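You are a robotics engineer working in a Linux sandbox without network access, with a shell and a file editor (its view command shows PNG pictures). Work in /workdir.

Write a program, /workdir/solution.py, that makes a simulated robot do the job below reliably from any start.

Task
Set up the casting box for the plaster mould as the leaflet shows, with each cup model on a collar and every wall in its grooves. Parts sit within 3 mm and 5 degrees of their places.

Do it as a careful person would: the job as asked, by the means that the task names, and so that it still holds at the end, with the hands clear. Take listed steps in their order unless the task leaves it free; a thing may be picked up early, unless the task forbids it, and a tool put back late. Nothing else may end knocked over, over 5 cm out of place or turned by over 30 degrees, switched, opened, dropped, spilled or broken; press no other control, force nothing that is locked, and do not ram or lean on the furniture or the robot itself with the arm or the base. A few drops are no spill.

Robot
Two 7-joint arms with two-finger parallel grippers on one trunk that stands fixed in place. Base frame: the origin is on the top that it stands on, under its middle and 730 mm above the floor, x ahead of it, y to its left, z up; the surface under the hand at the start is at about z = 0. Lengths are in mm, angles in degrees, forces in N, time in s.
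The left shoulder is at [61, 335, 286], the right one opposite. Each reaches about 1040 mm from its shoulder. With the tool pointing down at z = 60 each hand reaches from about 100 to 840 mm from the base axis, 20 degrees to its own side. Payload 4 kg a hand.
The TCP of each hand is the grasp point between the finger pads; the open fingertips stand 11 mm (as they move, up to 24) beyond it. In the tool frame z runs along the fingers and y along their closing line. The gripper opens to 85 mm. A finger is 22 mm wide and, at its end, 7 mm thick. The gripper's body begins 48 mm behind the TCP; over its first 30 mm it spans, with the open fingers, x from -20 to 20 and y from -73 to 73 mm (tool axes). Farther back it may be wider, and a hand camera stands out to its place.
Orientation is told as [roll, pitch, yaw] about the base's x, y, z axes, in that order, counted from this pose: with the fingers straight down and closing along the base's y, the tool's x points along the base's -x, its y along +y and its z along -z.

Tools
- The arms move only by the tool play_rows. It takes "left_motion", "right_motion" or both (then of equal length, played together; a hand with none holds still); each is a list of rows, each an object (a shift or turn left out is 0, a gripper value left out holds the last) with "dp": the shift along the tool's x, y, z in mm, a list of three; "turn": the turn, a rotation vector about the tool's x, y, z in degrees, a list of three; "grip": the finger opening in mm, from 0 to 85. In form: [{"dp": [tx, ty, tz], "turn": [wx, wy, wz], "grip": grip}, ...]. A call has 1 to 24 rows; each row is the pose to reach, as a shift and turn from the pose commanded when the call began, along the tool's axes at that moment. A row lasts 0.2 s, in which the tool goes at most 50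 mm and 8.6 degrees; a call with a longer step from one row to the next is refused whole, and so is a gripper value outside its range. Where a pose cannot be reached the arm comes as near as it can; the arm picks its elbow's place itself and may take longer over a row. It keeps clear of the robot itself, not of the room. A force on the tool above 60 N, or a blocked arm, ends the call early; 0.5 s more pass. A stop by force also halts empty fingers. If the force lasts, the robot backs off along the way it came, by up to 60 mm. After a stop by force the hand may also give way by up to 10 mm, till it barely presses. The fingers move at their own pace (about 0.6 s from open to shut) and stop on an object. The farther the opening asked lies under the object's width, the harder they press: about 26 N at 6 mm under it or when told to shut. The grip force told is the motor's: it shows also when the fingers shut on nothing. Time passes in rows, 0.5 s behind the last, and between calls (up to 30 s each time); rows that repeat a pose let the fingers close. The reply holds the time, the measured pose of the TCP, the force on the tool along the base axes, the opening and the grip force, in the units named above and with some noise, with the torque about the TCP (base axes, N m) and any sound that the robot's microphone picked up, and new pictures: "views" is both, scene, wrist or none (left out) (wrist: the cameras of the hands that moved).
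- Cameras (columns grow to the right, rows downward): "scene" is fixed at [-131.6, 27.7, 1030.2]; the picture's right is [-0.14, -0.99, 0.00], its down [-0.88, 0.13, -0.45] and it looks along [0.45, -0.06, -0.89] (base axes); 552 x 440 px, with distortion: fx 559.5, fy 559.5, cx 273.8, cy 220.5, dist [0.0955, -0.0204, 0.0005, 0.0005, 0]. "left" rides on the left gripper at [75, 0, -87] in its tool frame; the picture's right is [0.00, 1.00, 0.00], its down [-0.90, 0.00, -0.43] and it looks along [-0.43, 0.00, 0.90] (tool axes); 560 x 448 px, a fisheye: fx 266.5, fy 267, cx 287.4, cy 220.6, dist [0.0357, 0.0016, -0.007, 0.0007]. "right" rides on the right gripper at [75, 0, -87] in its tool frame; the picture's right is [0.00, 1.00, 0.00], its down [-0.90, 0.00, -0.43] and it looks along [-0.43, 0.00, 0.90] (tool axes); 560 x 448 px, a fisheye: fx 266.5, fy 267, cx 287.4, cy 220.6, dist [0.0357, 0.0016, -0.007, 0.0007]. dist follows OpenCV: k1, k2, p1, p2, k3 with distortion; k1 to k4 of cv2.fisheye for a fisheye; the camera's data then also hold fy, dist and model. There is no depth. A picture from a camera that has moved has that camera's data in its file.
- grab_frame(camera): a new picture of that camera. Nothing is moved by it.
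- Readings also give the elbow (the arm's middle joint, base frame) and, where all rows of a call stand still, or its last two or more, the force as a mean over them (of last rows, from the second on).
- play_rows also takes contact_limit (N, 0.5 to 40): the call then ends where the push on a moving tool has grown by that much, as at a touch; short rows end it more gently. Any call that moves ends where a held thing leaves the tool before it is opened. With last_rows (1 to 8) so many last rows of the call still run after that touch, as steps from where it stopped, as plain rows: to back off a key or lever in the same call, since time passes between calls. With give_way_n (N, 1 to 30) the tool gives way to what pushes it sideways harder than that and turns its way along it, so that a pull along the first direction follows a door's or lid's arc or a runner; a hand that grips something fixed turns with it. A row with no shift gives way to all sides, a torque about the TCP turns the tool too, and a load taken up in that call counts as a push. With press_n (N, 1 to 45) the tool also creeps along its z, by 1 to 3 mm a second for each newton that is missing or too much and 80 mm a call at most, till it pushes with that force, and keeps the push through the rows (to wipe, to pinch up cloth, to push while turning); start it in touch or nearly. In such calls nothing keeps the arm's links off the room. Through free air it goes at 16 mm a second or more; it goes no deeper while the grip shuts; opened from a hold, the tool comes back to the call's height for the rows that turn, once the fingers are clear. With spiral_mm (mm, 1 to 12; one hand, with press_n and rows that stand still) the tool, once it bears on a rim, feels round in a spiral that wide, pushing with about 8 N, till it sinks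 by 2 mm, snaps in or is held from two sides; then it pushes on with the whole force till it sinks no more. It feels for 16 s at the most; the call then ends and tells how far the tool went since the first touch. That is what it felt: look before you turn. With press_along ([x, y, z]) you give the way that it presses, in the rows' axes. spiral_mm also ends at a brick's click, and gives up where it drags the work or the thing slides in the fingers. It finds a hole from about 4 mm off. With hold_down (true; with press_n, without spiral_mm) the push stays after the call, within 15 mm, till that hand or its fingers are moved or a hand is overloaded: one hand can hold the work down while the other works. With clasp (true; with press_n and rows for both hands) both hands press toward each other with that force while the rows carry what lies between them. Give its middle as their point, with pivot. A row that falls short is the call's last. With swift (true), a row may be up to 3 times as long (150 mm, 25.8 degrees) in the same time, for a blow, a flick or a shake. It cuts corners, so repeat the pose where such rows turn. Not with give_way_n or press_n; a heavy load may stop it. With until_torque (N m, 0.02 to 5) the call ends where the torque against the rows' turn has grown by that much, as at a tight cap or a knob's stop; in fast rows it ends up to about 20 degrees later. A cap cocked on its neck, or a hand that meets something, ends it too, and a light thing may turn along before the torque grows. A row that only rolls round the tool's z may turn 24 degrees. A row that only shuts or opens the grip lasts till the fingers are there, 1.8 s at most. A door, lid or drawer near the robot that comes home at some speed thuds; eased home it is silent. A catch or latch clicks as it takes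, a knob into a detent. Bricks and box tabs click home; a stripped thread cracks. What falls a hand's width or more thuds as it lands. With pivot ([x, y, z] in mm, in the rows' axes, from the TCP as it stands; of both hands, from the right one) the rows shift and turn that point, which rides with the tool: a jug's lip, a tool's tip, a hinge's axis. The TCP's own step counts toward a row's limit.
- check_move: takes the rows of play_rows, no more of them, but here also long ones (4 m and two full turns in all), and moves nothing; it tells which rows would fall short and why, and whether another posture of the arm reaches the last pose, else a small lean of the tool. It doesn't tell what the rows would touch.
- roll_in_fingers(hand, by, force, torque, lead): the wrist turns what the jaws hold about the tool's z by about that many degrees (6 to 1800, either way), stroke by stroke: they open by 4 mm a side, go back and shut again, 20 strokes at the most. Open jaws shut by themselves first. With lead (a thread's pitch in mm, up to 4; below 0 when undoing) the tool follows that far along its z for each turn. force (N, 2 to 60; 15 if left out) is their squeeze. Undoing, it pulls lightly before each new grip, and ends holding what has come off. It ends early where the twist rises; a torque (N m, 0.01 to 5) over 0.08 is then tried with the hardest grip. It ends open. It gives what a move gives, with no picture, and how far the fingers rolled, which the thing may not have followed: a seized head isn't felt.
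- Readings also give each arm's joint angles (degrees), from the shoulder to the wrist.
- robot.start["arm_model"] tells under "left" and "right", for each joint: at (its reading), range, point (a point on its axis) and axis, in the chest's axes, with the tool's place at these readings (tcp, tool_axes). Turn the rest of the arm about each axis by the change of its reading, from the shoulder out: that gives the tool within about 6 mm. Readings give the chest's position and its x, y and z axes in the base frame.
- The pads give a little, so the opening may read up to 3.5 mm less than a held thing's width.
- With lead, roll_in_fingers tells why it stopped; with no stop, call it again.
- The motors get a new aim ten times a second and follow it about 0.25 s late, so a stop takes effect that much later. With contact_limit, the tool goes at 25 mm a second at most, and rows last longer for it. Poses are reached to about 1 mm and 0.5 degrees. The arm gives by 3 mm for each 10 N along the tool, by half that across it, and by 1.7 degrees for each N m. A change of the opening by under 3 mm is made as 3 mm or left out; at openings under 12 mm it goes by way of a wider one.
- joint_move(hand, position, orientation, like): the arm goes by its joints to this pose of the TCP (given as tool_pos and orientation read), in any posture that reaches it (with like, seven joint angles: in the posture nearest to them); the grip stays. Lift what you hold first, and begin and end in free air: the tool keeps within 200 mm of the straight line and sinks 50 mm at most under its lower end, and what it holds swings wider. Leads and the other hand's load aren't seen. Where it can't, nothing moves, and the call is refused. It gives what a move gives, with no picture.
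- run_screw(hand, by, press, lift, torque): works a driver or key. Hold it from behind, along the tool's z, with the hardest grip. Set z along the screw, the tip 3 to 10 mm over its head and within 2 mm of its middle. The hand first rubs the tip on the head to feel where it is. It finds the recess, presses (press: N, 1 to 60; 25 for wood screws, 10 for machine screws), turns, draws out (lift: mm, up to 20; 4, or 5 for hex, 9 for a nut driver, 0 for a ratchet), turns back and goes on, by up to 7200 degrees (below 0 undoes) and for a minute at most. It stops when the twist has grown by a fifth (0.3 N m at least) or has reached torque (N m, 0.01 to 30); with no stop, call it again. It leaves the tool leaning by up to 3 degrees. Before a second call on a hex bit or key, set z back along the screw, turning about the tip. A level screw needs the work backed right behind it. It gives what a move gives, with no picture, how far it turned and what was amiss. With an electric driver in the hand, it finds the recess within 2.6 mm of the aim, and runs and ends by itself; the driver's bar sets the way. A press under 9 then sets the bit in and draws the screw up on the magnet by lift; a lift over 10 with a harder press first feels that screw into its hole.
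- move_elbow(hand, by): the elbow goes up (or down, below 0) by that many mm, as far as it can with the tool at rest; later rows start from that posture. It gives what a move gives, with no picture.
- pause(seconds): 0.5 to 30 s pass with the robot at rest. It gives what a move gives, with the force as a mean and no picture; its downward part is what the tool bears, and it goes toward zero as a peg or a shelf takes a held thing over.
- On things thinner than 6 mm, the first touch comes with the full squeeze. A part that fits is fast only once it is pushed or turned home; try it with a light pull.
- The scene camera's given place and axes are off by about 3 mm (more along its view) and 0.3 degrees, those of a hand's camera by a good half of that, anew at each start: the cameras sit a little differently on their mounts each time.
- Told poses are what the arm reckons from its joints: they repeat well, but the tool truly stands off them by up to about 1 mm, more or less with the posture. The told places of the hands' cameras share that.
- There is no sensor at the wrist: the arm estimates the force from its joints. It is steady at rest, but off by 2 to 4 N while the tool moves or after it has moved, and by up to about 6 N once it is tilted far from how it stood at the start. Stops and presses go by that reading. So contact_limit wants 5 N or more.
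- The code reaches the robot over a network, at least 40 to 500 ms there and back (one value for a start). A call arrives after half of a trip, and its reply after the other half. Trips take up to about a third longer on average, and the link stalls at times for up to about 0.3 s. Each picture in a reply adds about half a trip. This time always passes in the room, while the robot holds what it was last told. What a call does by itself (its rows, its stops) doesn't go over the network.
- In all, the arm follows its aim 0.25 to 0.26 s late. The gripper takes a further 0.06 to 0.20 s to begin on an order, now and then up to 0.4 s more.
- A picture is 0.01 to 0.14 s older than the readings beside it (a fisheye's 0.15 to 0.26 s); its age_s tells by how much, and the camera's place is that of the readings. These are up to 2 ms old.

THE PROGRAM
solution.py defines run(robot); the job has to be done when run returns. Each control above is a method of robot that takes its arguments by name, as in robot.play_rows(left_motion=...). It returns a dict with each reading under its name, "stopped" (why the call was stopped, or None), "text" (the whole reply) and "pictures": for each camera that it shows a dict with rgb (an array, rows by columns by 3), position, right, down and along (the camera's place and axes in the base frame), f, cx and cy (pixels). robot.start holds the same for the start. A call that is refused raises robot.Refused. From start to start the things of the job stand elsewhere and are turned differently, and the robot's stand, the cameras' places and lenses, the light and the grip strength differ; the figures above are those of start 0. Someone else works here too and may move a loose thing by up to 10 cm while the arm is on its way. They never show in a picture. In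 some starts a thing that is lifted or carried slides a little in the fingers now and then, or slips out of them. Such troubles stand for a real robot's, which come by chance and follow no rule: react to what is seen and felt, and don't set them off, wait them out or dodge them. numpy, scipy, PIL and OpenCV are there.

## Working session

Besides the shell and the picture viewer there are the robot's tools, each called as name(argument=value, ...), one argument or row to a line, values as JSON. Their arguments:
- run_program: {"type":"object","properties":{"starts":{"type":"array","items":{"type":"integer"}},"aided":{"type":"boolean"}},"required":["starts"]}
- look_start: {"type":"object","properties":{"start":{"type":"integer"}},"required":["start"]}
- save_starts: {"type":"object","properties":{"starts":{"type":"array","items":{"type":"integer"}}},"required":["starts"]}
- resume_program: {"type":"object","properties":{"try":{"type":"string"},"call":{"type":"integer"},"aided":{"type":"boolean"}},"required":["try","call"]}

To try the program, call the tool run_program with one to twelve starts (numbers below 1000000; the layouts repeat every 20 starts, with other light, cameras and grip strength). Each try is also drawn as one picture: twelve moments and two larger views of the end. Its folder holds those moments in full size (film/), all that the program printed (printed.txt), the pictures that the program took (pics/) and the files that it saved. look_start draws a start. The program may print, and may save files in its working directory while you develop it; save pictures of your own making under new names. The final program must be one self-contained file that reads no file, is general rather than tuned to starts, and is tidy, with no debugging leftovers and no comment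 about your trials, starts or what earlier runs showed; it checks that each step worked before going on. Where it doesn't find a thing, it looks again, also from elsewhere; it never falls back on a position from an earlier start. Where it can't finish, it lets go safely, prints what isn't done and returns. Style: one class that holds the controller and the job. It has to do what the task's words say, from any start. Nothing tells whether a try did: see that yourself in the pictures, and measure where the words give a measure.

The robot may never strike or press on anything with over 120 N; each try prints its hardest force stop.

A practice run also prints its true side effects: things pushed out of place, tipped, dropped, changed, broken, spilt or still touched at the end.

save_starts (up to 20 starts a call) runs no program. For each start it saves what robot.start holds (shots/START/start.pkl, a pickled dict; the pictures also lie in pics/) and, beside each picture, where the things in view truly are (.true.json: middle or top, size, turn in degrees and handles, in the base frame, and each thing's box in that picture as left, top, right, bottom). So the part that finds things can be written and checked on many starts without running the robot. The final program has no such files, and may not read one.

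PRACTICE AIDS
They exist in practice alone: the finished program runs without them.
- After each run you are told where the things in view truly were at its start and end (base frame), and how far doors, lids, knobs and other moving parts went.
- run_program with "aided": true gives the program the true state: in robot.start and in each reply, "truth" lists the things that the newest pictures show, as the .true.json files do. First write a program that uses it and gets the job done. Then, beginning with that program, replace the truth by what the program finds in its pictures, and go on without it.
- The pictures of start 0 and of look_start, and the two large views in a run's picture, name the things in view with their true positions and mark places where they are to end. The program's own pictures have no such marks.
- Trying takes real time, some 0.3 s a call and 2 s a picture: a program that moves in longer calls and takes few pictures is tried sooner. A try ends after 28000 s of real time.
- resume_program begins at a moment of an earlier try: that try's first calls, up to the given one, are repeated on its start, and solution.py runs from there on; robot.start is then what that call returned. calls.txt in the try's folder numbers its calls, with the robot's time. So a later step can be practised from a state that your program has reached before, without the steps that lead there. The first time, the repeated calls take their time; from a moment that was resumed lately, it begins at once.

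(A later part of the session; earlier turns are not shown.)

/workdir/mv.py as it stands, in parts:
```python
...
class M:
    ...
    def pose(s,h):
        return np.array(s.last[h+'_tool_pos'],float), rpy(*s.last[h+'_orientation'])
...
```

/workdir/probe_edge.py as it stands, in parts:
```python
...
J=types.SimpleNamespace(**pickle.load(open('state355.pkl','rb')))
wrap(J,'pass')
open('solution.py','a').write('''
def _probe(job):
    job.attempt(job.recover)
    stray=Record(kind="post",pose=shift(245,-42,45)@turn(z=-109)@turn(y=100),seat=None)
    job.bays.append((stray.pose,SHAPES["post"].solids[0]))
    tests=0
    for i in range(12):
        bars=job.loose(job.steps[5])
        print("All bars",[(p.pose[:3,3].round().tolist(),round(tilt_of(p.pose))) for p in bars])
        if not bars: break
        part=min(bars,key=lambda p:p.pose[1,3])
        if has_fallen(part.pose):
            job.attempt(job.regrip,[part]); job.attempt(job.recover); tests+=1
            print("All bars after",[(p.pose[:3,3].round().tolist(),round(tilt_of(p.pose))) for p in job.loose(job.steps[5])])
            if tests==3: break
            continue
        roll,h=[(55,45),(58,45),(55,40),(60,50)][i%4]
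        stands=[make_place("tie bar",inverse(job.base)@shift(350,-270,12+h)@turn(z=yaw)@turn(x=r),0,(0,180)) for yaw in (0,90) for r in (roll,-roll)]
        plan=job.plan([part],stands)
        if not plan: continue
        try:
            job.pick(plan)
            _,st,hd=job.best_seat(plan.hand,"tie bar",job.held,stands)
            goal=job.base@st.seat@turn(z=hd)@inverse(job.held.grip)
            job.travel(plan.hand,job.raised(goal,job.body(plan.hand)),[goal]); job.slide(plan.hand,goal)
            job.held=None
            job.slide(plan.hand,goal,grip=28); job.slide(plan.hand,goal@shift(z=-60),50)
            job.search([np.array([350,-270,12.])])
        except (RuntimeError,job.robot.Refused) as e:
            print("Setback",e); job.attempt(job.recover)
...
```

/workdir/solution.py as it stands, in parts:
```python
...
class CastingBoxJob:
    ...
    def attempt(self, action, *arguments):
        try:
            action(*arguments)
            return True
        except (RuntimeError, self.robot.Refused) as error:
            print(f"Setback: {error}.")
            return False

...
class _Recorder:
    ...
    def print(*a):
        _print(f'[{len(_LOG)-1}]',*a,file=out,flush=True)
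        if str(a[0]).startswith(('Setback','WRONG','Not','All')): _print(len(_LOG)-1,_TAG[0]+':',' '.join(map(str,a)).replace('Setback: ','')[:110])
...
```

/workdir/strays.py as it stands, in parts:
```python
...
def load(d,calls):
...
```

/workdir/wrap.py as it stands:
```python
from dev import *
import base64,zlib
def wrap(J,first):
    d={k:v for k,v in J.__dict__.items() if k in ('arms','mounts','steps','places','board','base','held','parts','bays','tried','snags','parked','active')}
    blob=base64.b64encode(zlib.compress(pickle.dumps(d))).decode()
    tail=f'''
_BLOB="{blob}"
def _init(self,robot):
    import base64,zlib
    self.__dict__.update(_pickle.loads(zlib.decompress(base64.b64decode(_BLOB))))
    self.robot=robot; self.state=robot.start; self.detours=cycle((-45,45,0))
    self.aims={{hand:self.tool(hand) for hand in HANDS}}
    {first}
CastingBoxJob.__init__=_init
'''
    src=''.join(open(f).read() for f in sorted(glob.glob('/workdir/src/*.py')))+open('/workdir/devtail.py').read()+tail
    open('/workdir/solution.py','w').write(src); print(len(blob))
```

```bash
cd /workdir && sed -i "s/^wrap(J,'pass')/J.active='right'; J.parked={'left'}; J.parts=[p for p in J.parts if p.seat is not None]; J.tried=J.tried or []\nwrap(J,'pass')/" probe_edge.py && python - <<'E'
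import re
s=open('probe_edge.py').read()
s=s.replace("    job.attempt(job.recover)\n    stray=","    job.attempt(job.search,[np.array([350,-250,12.])])\n    stray=")
s=s.replace("for i in range(12):","for i in range(6):").replace("if tests==3: break","if tests==2: break")
open('probe_edge.py','w').write(s)
E
python probe_edge.py && tail -32 solution.py | cut -c1-160; python - <<'E'
import pickle
from dev import *
d=pickle.load(open('state355.pkl','rb'))
print([(p.kind,p.pose[:3,3].round().tolist(),p.seat is not None) for p in d['parts']], len(d['tried']))
E
```

```text
4288
CastingBoxJob.__init__=_init

def _probe(job):
    job.attempt(job.search,[np.array([350,-250,12.])])
    stray=Record(kind="post",pose=shift(245,-42,45)@turn(z=-109)@turn(y=100),seat=None)
    job.bays.append((stray.pose,SHAPES["post"].solids[0]))
    tests=0
    for i in range(6):
        bars=job.loose(job.steps[5])
        print("All bars",[(p.pose[:3,3].round().tolist(),round(tilt_of(p.pose))) for p in bars])
        if not bars: break
        part=min(bars,key=lambda p:p.pose[1,3])
        if has_fallen(part.pose):
            job.attempt(job.regrip,[part]); job.attempt(job.recover); tests+=1
            print("All bars after",[(p.pose[:3,3].round().tolist(),round(tilt_of(p.pose))) for p in job.loose(job.steps[5])])
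            if tests==2: break
            continue
        roll,h=[(55,45),(58,45),(55,40),(60,50)][i%4]
        stands=[make_place("tie bar",inverse(job.base)@shift(350,-270,12+h)@turn(z=yaw)@turn(x=r),0,(0,180)) for yaw in (0,90) for r in (roll,-roll)]
        plan=job.plan([part],stands)
        if not plan: continue
        try:
            job.pick(plan)
            _,st,hd=job.best_seat(plan.hand,"tie bar",job.held,stands)
            goal=job.base@st.seat@turn(z=hd)@inverse(job.held.grip)
            job.travel(plan.hand,job.raised(goal,job.body(plan.hand)),[goal]); job.slide(plan.hand,goal)
            job.held=None
            job.slide(plan.hand,goal,grip=28); job.slide(plan.hand,goal@shift(z=-60),50)
            job.search([np.array([350,-270,12.])])
        except (RuntimeError,job.robot.Refused) as e:
            print("Setback",e); job.attempt(job.recover)
CastingBoxJob.run=_probe
[('tie bar', [416.0, -5.0, 11.0], False), ('collar', [234.0, 111.0, 31.0], True), ('collar', [208.0, 33.0, 31.0], True), ('red cup', [234.0, 111.0, 45.0], True), ('grey cup', [208.0, 33.0, 45.0], True), ('post', [196.0, 184.0, 20.0], True), ('post', [133.0, -1.0, 20.0], True), ('long wall', [165.0, 92.0, 31.0], True), ('post', [245.0, -39.0, 20.0], True), ('long wall', [277.0, 53.0, 31.0], True), ('short wall', [189.0, -20.0, 31.0], True), ('post', [309.0, 145.0, 20.0], True), ('short wall', [253.0, 164.0, 31.0], True)] 1
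```

resume_program(
  try="060_start355",
  call=434,
)

```text
start 355: the program ran to its end; ended at 1891 s after 139 calls; force stops 0; side effects: none; picture: runs/062_start355/film.png
truly, at the start (base frame, mm): casting base middle [220.0, 72.0, 36.0], turned -109.0 degrees; model collar middle [222.0, -122.0, 19.0], turned -5.0 degrees; cup model middle [144.0, -326.0, 33.0], turned -115.0 degrees; model collar middle [210.0, -220.0, 19.0], turned -90.0 degrees; cup model middle [393.0, -322.0, 32.0], turned -100.0 degrees; corner post middle [300.0, -130.0, 68.0], turned -98.0 degrees; corner post middle [300.0, -215.0, 68.0], turned -93.0 degrees; corner post middle [385.0, -130.0, 68.0], turned 2.0 degrees; corner post middle [385.0, -215.0, 68.0], turned 7.0 degrees; long wall middle [385.0, 355.0, 66.0], turned -90.0 degrees; long wall middle [325.0, 355.0, 66.0], turned -90.0 degrees; short wall middle [265.0, 355.0, 66.0], turned -90.0 degrees; short wall middle [205.0, 355.0, 66.0], turned -90.0 degrees; tie bar middle [415.0, 175.0, 19.0], turned -92.0 degrees; tie bar middle [415.0, -5.0, 19.0], turned -88.0 degrees; blue t-shirt middle [278.0, -526.0, 32.0], its own corners (two of the hem, then the upper outer ends) [[199.0, -530.0, 1.0], [271.0, -522.0, 1.0], [327.0, -624.0, 1.0], [223.0, -449.0, 1.0]], the middle of its top edge [362.0, -548.0, 5.0], 20% lying open
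truly, at the end (base frame, mm): casting base middle [220.0, 72.0, 36.0], turned -109.0 degrees; model collar middle [234.0, 111.0, 39.0], turned 35.0 degrees; cup model middle [234.0, 111.0, 72.0], turned -149.0 degrees; model collar middle [206.0, 34.0, 39.0], turned -109.0 degrees; cup model middle [207.0, 33.0, 66.0], turned -119.0 degrees; corner post middle [308.0, 145.0, 77.0], turned 161.0 degrees; corner post middle [229.0, -97.0, 36.0], turned -109.0 degrees; corner post middle [131.0, -1.0, 77.0], turned -19.0 degrees; corner post middle [195.0, 184.0, 77.0], turned -109.0 degrees; long wall middle [276.0, 53.0, 74.0], turned 71.0 degrees; long wall middle [163.0, 92.0, 74.0], turned -110.0 degrees; short wall middle [252.0, 165.0, 74.0], turned 161.0 degrees; short wall middle [187.0, -20.0, 74.0], turned 161.0 degrees; tie bar middle [418.0, 174.0, 19.0], turned -82.0 degrees; tie bar middle [352.0, -275.0, 19.0], turned -11.0 degrees; wall holder middle [294.0, 355.0, 28.0], turned -90.0 degrees
4 search: All bars [([367.0, -91.0, 12.0], 0), ([347.0, -85.0, 49.0], 65)]
7 approach tie bar: Setback a tie bar is not where it was
15 check: WRONG? ['post']
19 check: WRONG post empty
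23 check: All bars [([367.0, -91.0, 12.0], 0), ([418.0, 174.0, 12.0], 0)]
47 search: All bars [([418.0, 174.0, 12.0], 0), ([350.0, -263.0, 12.0], 0)]
70 search: All bars [([418.0, 174.0, 12.0], 0), ([349.0, -272.0, 12.0], 0)]
93 search: All bars [([418.0, 174.0, 12.0], 0), ([349.0, -273.0, 12.0], 0)]
116 search: All bars [([418.0, 174.0, 12.0], 0), ([349.0, -268.0, 12.0], 0)]
real 586 cpu 303 calls 140 pics 37
```

```bash
cd /workdir && cat runs/062_start355/log.txt | cut -c1-200 | head -70; ls runs/062_start355/pics | head -40
```

```text
[4] base [ 0.78 -1.99  0.02 -0.07  0.08  0.71] 0.53 108
[4] stray tie bar [(array([367., -91.,  18.]), 4, np.float64(0.86), 348), (array([367., -91.,  18.]), 4, np.float64(0.86), 348)]
[4] found tie bar [366.52 -91.22  11.72] 0 0.84
[4] stray tie bar [(array([353., -84.,  51.]), 65, np.float64(0.73), 149)]
[4] found tie bar [346.84 -85.35  48.57] 65 0.73
[4] All bars [([367.0, -91.0, 12.0], 0), ([347.0, -85.0, 49.0], 65)]
[7] other tie bar [346.84 -85.35  48.57] 0.0 222
[7] Setback a tie bar is not where it was
[11] base [ 0.22  1.4   1.14  0.43 -0.35 -0.4 ] 0.59 282
[11] gone tie bar [346.84 -85.35  48.57] 0.33 446
[11] stray tie bar [(array([349., -77.,  51.]), 83, 0.0, 446)]
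[13] base [-1.23  0.12 -0.64 -0.08  0.63 -0.51] 0.72 1325
[15] base [ 0.72  0.65 -0.47  0.29 -0.58  0.05] 0.72 1235
[15] seat collar [ 0.12  0.09  0.03 -0.03  0.03 -0.  ] 0.83 101
[15] seat collar [-0.2  -0.18  0.29  0.05 -0.06  0.  ] 0.79 104
[15] seat red cup [-0.08  0.35  0.58  0.4   0.17 -0.  ] 0.79 200
[15] seat grey cup [ 0.27  0.24  0.6  -0.23 -0.13  0.  ] 0.8 148
[15] seat post [-0.   -0.34 -0.22 -0.21  0.16  0.53] 0.79 259
[15] seat post [-0.34 -0.61  0.19 -0.13  0.4   0.1 ] 0.9 185
[15] seat post [-0.88 -2.54 -1.03 -0.4  -0.04  1.85] 0.3 286
[15] seat post [ 0.18  1.03 -0.82  0.61 -0.25 -0.3 ] 0.78 314
[15] seat long wall [-0.    0.14  0.25  0.1  -0.21 -0.15] 0.8 178
[15] seat long wall [-0.   -0.08 -0.08  0.03  0.1  -0.19] 0.82 220
[15] seat short wall [-0.    0.19 -0.06 -0.    0.04  0.31] 0.75 86
[15] seat short wall [-0.    0.4  -0.15  0.01  0.3   0.14] 0.8 117
[15] WRONG? ['post']
[17] base [-0.41 -0.79  0.66 -0.28  0.48  0.03] 0.73 1205
[19] base [ 0.04  0.52 -0.59  0.11 -0.37 -0.03] 0.75 1040
[19] seat tie bar [ 1.05  1.25  1.68 -0.01  0.56  0.01] 0.32 524
[19] seat tie bar [0.95 0.91 0.27 0.52 0.73 0.06] 0.35 530
[19] seat post [-0.61 -2.53 -0.85 -0.38 -0.1   1.67] 0.3 479
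[19] WRONG post empty
[21] base [ 0.92 -0.42  1.01  0.02 -0.2   0.48] 0.59 282
[21] stray tie bar [(array([370., -93.,  17.]), 76, np.float64(0.41), 347)]
[23] base [-0.21  0.51  0.48  0.01  0.75 -0.35] 0.63 1092
[23] stray tie bar [(array([421., 185.,  10.]), 4, np.float64(0.87), 202), (array([420., 182.,  13.]), 5, np.float64(0.87), 200)]
[23] found tie bar [417.55 173.89  11.93] 0 0.84
[23] All bars [([367.0, -91.0, 12.0], 0), ([418.0, 174.0, 12.0], 0)]
[27] part [-0.21 -0.27 -0.17 -0.   -0.01 -0.04] 0.91 187
[27] part [ 0.13  0.05 -0.17 -0.01 -0.02  0.01] 0.92 375
[29] part [ 0.25  0.03 -0.28 -0.    0.02 -0.03] 0.89 165
[29] part [-0.07 -0.02 -0.09 -0.01 -0.02  0.01] 0.91 540
[30] grip [-0.11  0.   -0.22  0.   -0.02  0.  ] 15.8
[47] base [-0.54 -0.57  0.06 -0.06  0.03  0.27] 0.51 92
[47] stray tie bar [(array([ 350., -263.,   19.]), 2, np.float64(0.87), 434), (array([ 350., -263.,   19.]), 2, np.float64(0.87), 434)]
[47] found tie bar [ 350.05 -262.66   12.05] 0 0.86
[47] All bars [([418.0, 174.0, 12.0], 0), ([350.0, -263.0, 12.0], 0)]
[51] part [-0.19  0.23 -0.38 -0.    0.02  0.03] 0.78 186
[51] part [ 0.19 -0.06 -0.29 -0.    0.   -0.07] 0.79 411
[53] part [-0.08  0.17 -0.27  0.    0.04  0.02] 0.88 164
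[53] part [ 0.06 -0.05 -0.14 -0.02 -0.01  0.  ] 0.81 574
[54] grip [-0.5   0.   -0.17  0.   -0.06  0.  ] 15.8
[70] base [-0.2   0.14 -0.02 -0.07  0.05  0.14] 0.52 92
[70] stray tie bar [(array([ 349., -272.,   18.]), 2, np.float64(0.85), 435), (array([ 349., -272.,   18.]), 2, np.float64(0.85), 435)]
[70] found tie bar [ 349.43 -271.85   11.71] 0 0.84
[70] All bars [([418.0, 174.0, 12.0], 0), ([349.0, -272.0, 12.0], 0)]
[74] part [-0.04 -0.1  -0.3   0.   -0.    0.02] 0.91 187
[74] part [ 0.15  0.05 -0.23  0.01 -0.03  0.  ] 0.92 411
[76] part [-0.22  0.07 -0.4  -0.    0.02 -0.03] 0.89 166
[76] part [ 0.14 -0.03 -0.15  0.01 -0.05  0.01] 0.9 576
[77] grip [ 0.21  0.   -0.51  0.    0.05  0.  ] 15.8
[93] base [ 0.78 -0.36 -0.08 -0.06  0.04  0.07] 0.49 94
[93] stray tie bar [(array([ 349., -273.,   18.]), 3, np.float64(0.86), 435), (array([ 349., -273.,   18.]), 3, np.float64(0.86), 435)]
[93] found tie bar [ 349.4  -272.78   11.73] 0 0.85
[93] All bars [([418.0, 174.0, 12.0], 0), ([349.0, -273.0, 12.0], 0)]
[97] part [ 0.02  0.07 -0.24 -0.01 -0.01 -0.07] 0.82 187
[97] part [-0.13 -0.03 -0.21 -0.    0.   -0.01] 0.81 410
[99] part [-0.09 -0.11 -0.24 -0.   -0.04  0.01] 0.88 165
[99] part [ 0.02  0.04 -0.1  -0.   -0.   -0.  ] 0.83 576
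[100] grip [ 0.37 -0.   -0.19  0.    0.05  0.  ] 15.8
486_right.json
486_right.png
488_right.json
488_right.png
491_right.json
491_right.png
494_right.json
494_right.png
496_right.json
496_right.png
498_right.json
498_right.png
501_right.json
501_right.png
503_right.json
503_right.png
505_right.json
505_right.png
507_right.json
507_right.png
509_right.json
509_right.png
512_right.json
512_right.png
515_right.json
515_right.png
516_right.json
516_right.png
518_right.json
518_right.png
535_right.json
535_right.png
537_right.json
537_right.png
540_right.json
540_right.png
541_right.json
541_right.png
543_right.json
543_right.png
```

View /workdir/runs/062_start355/film.png

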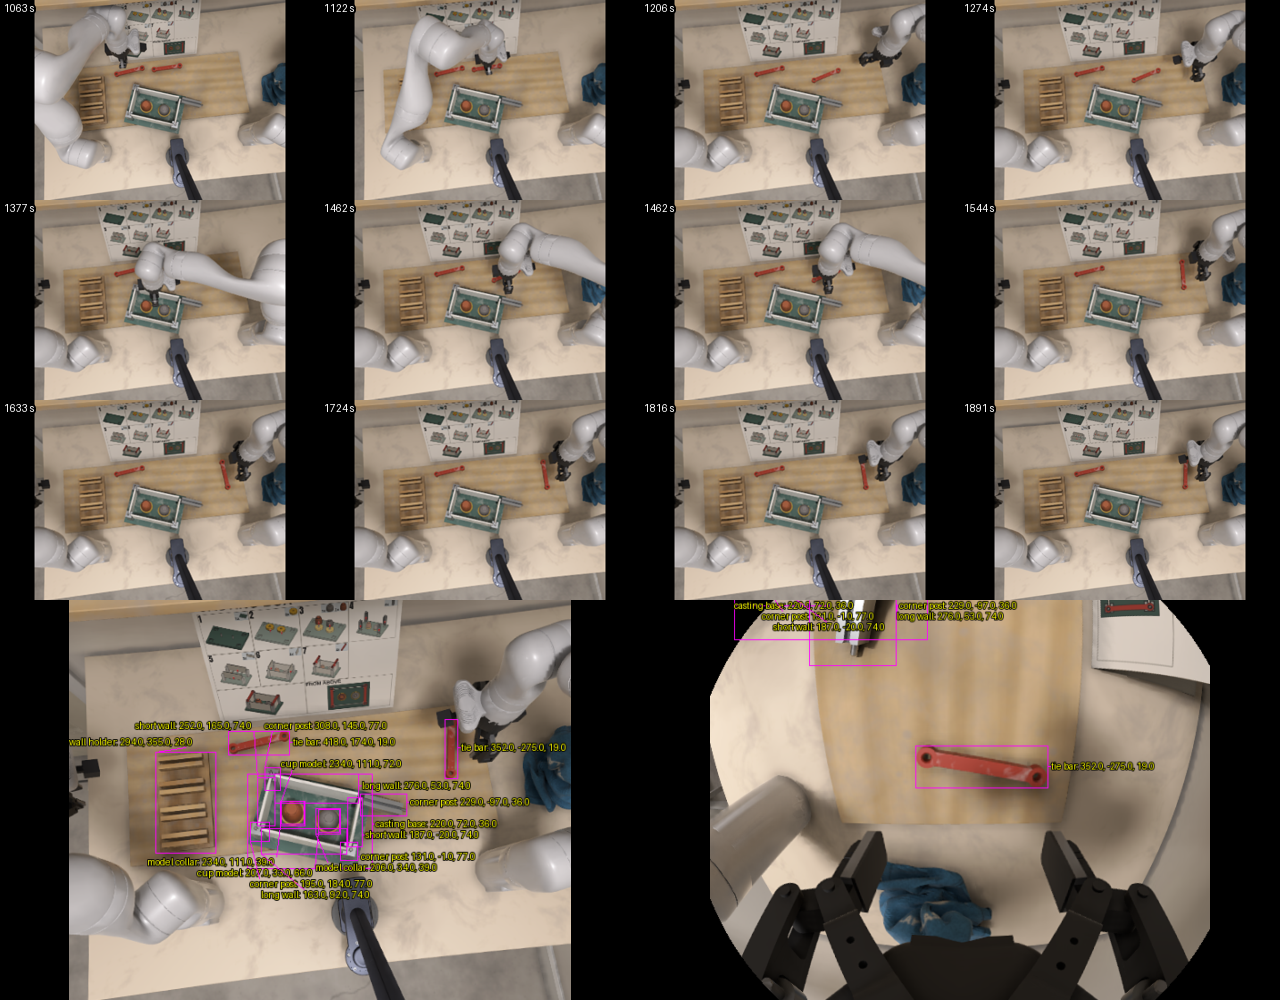

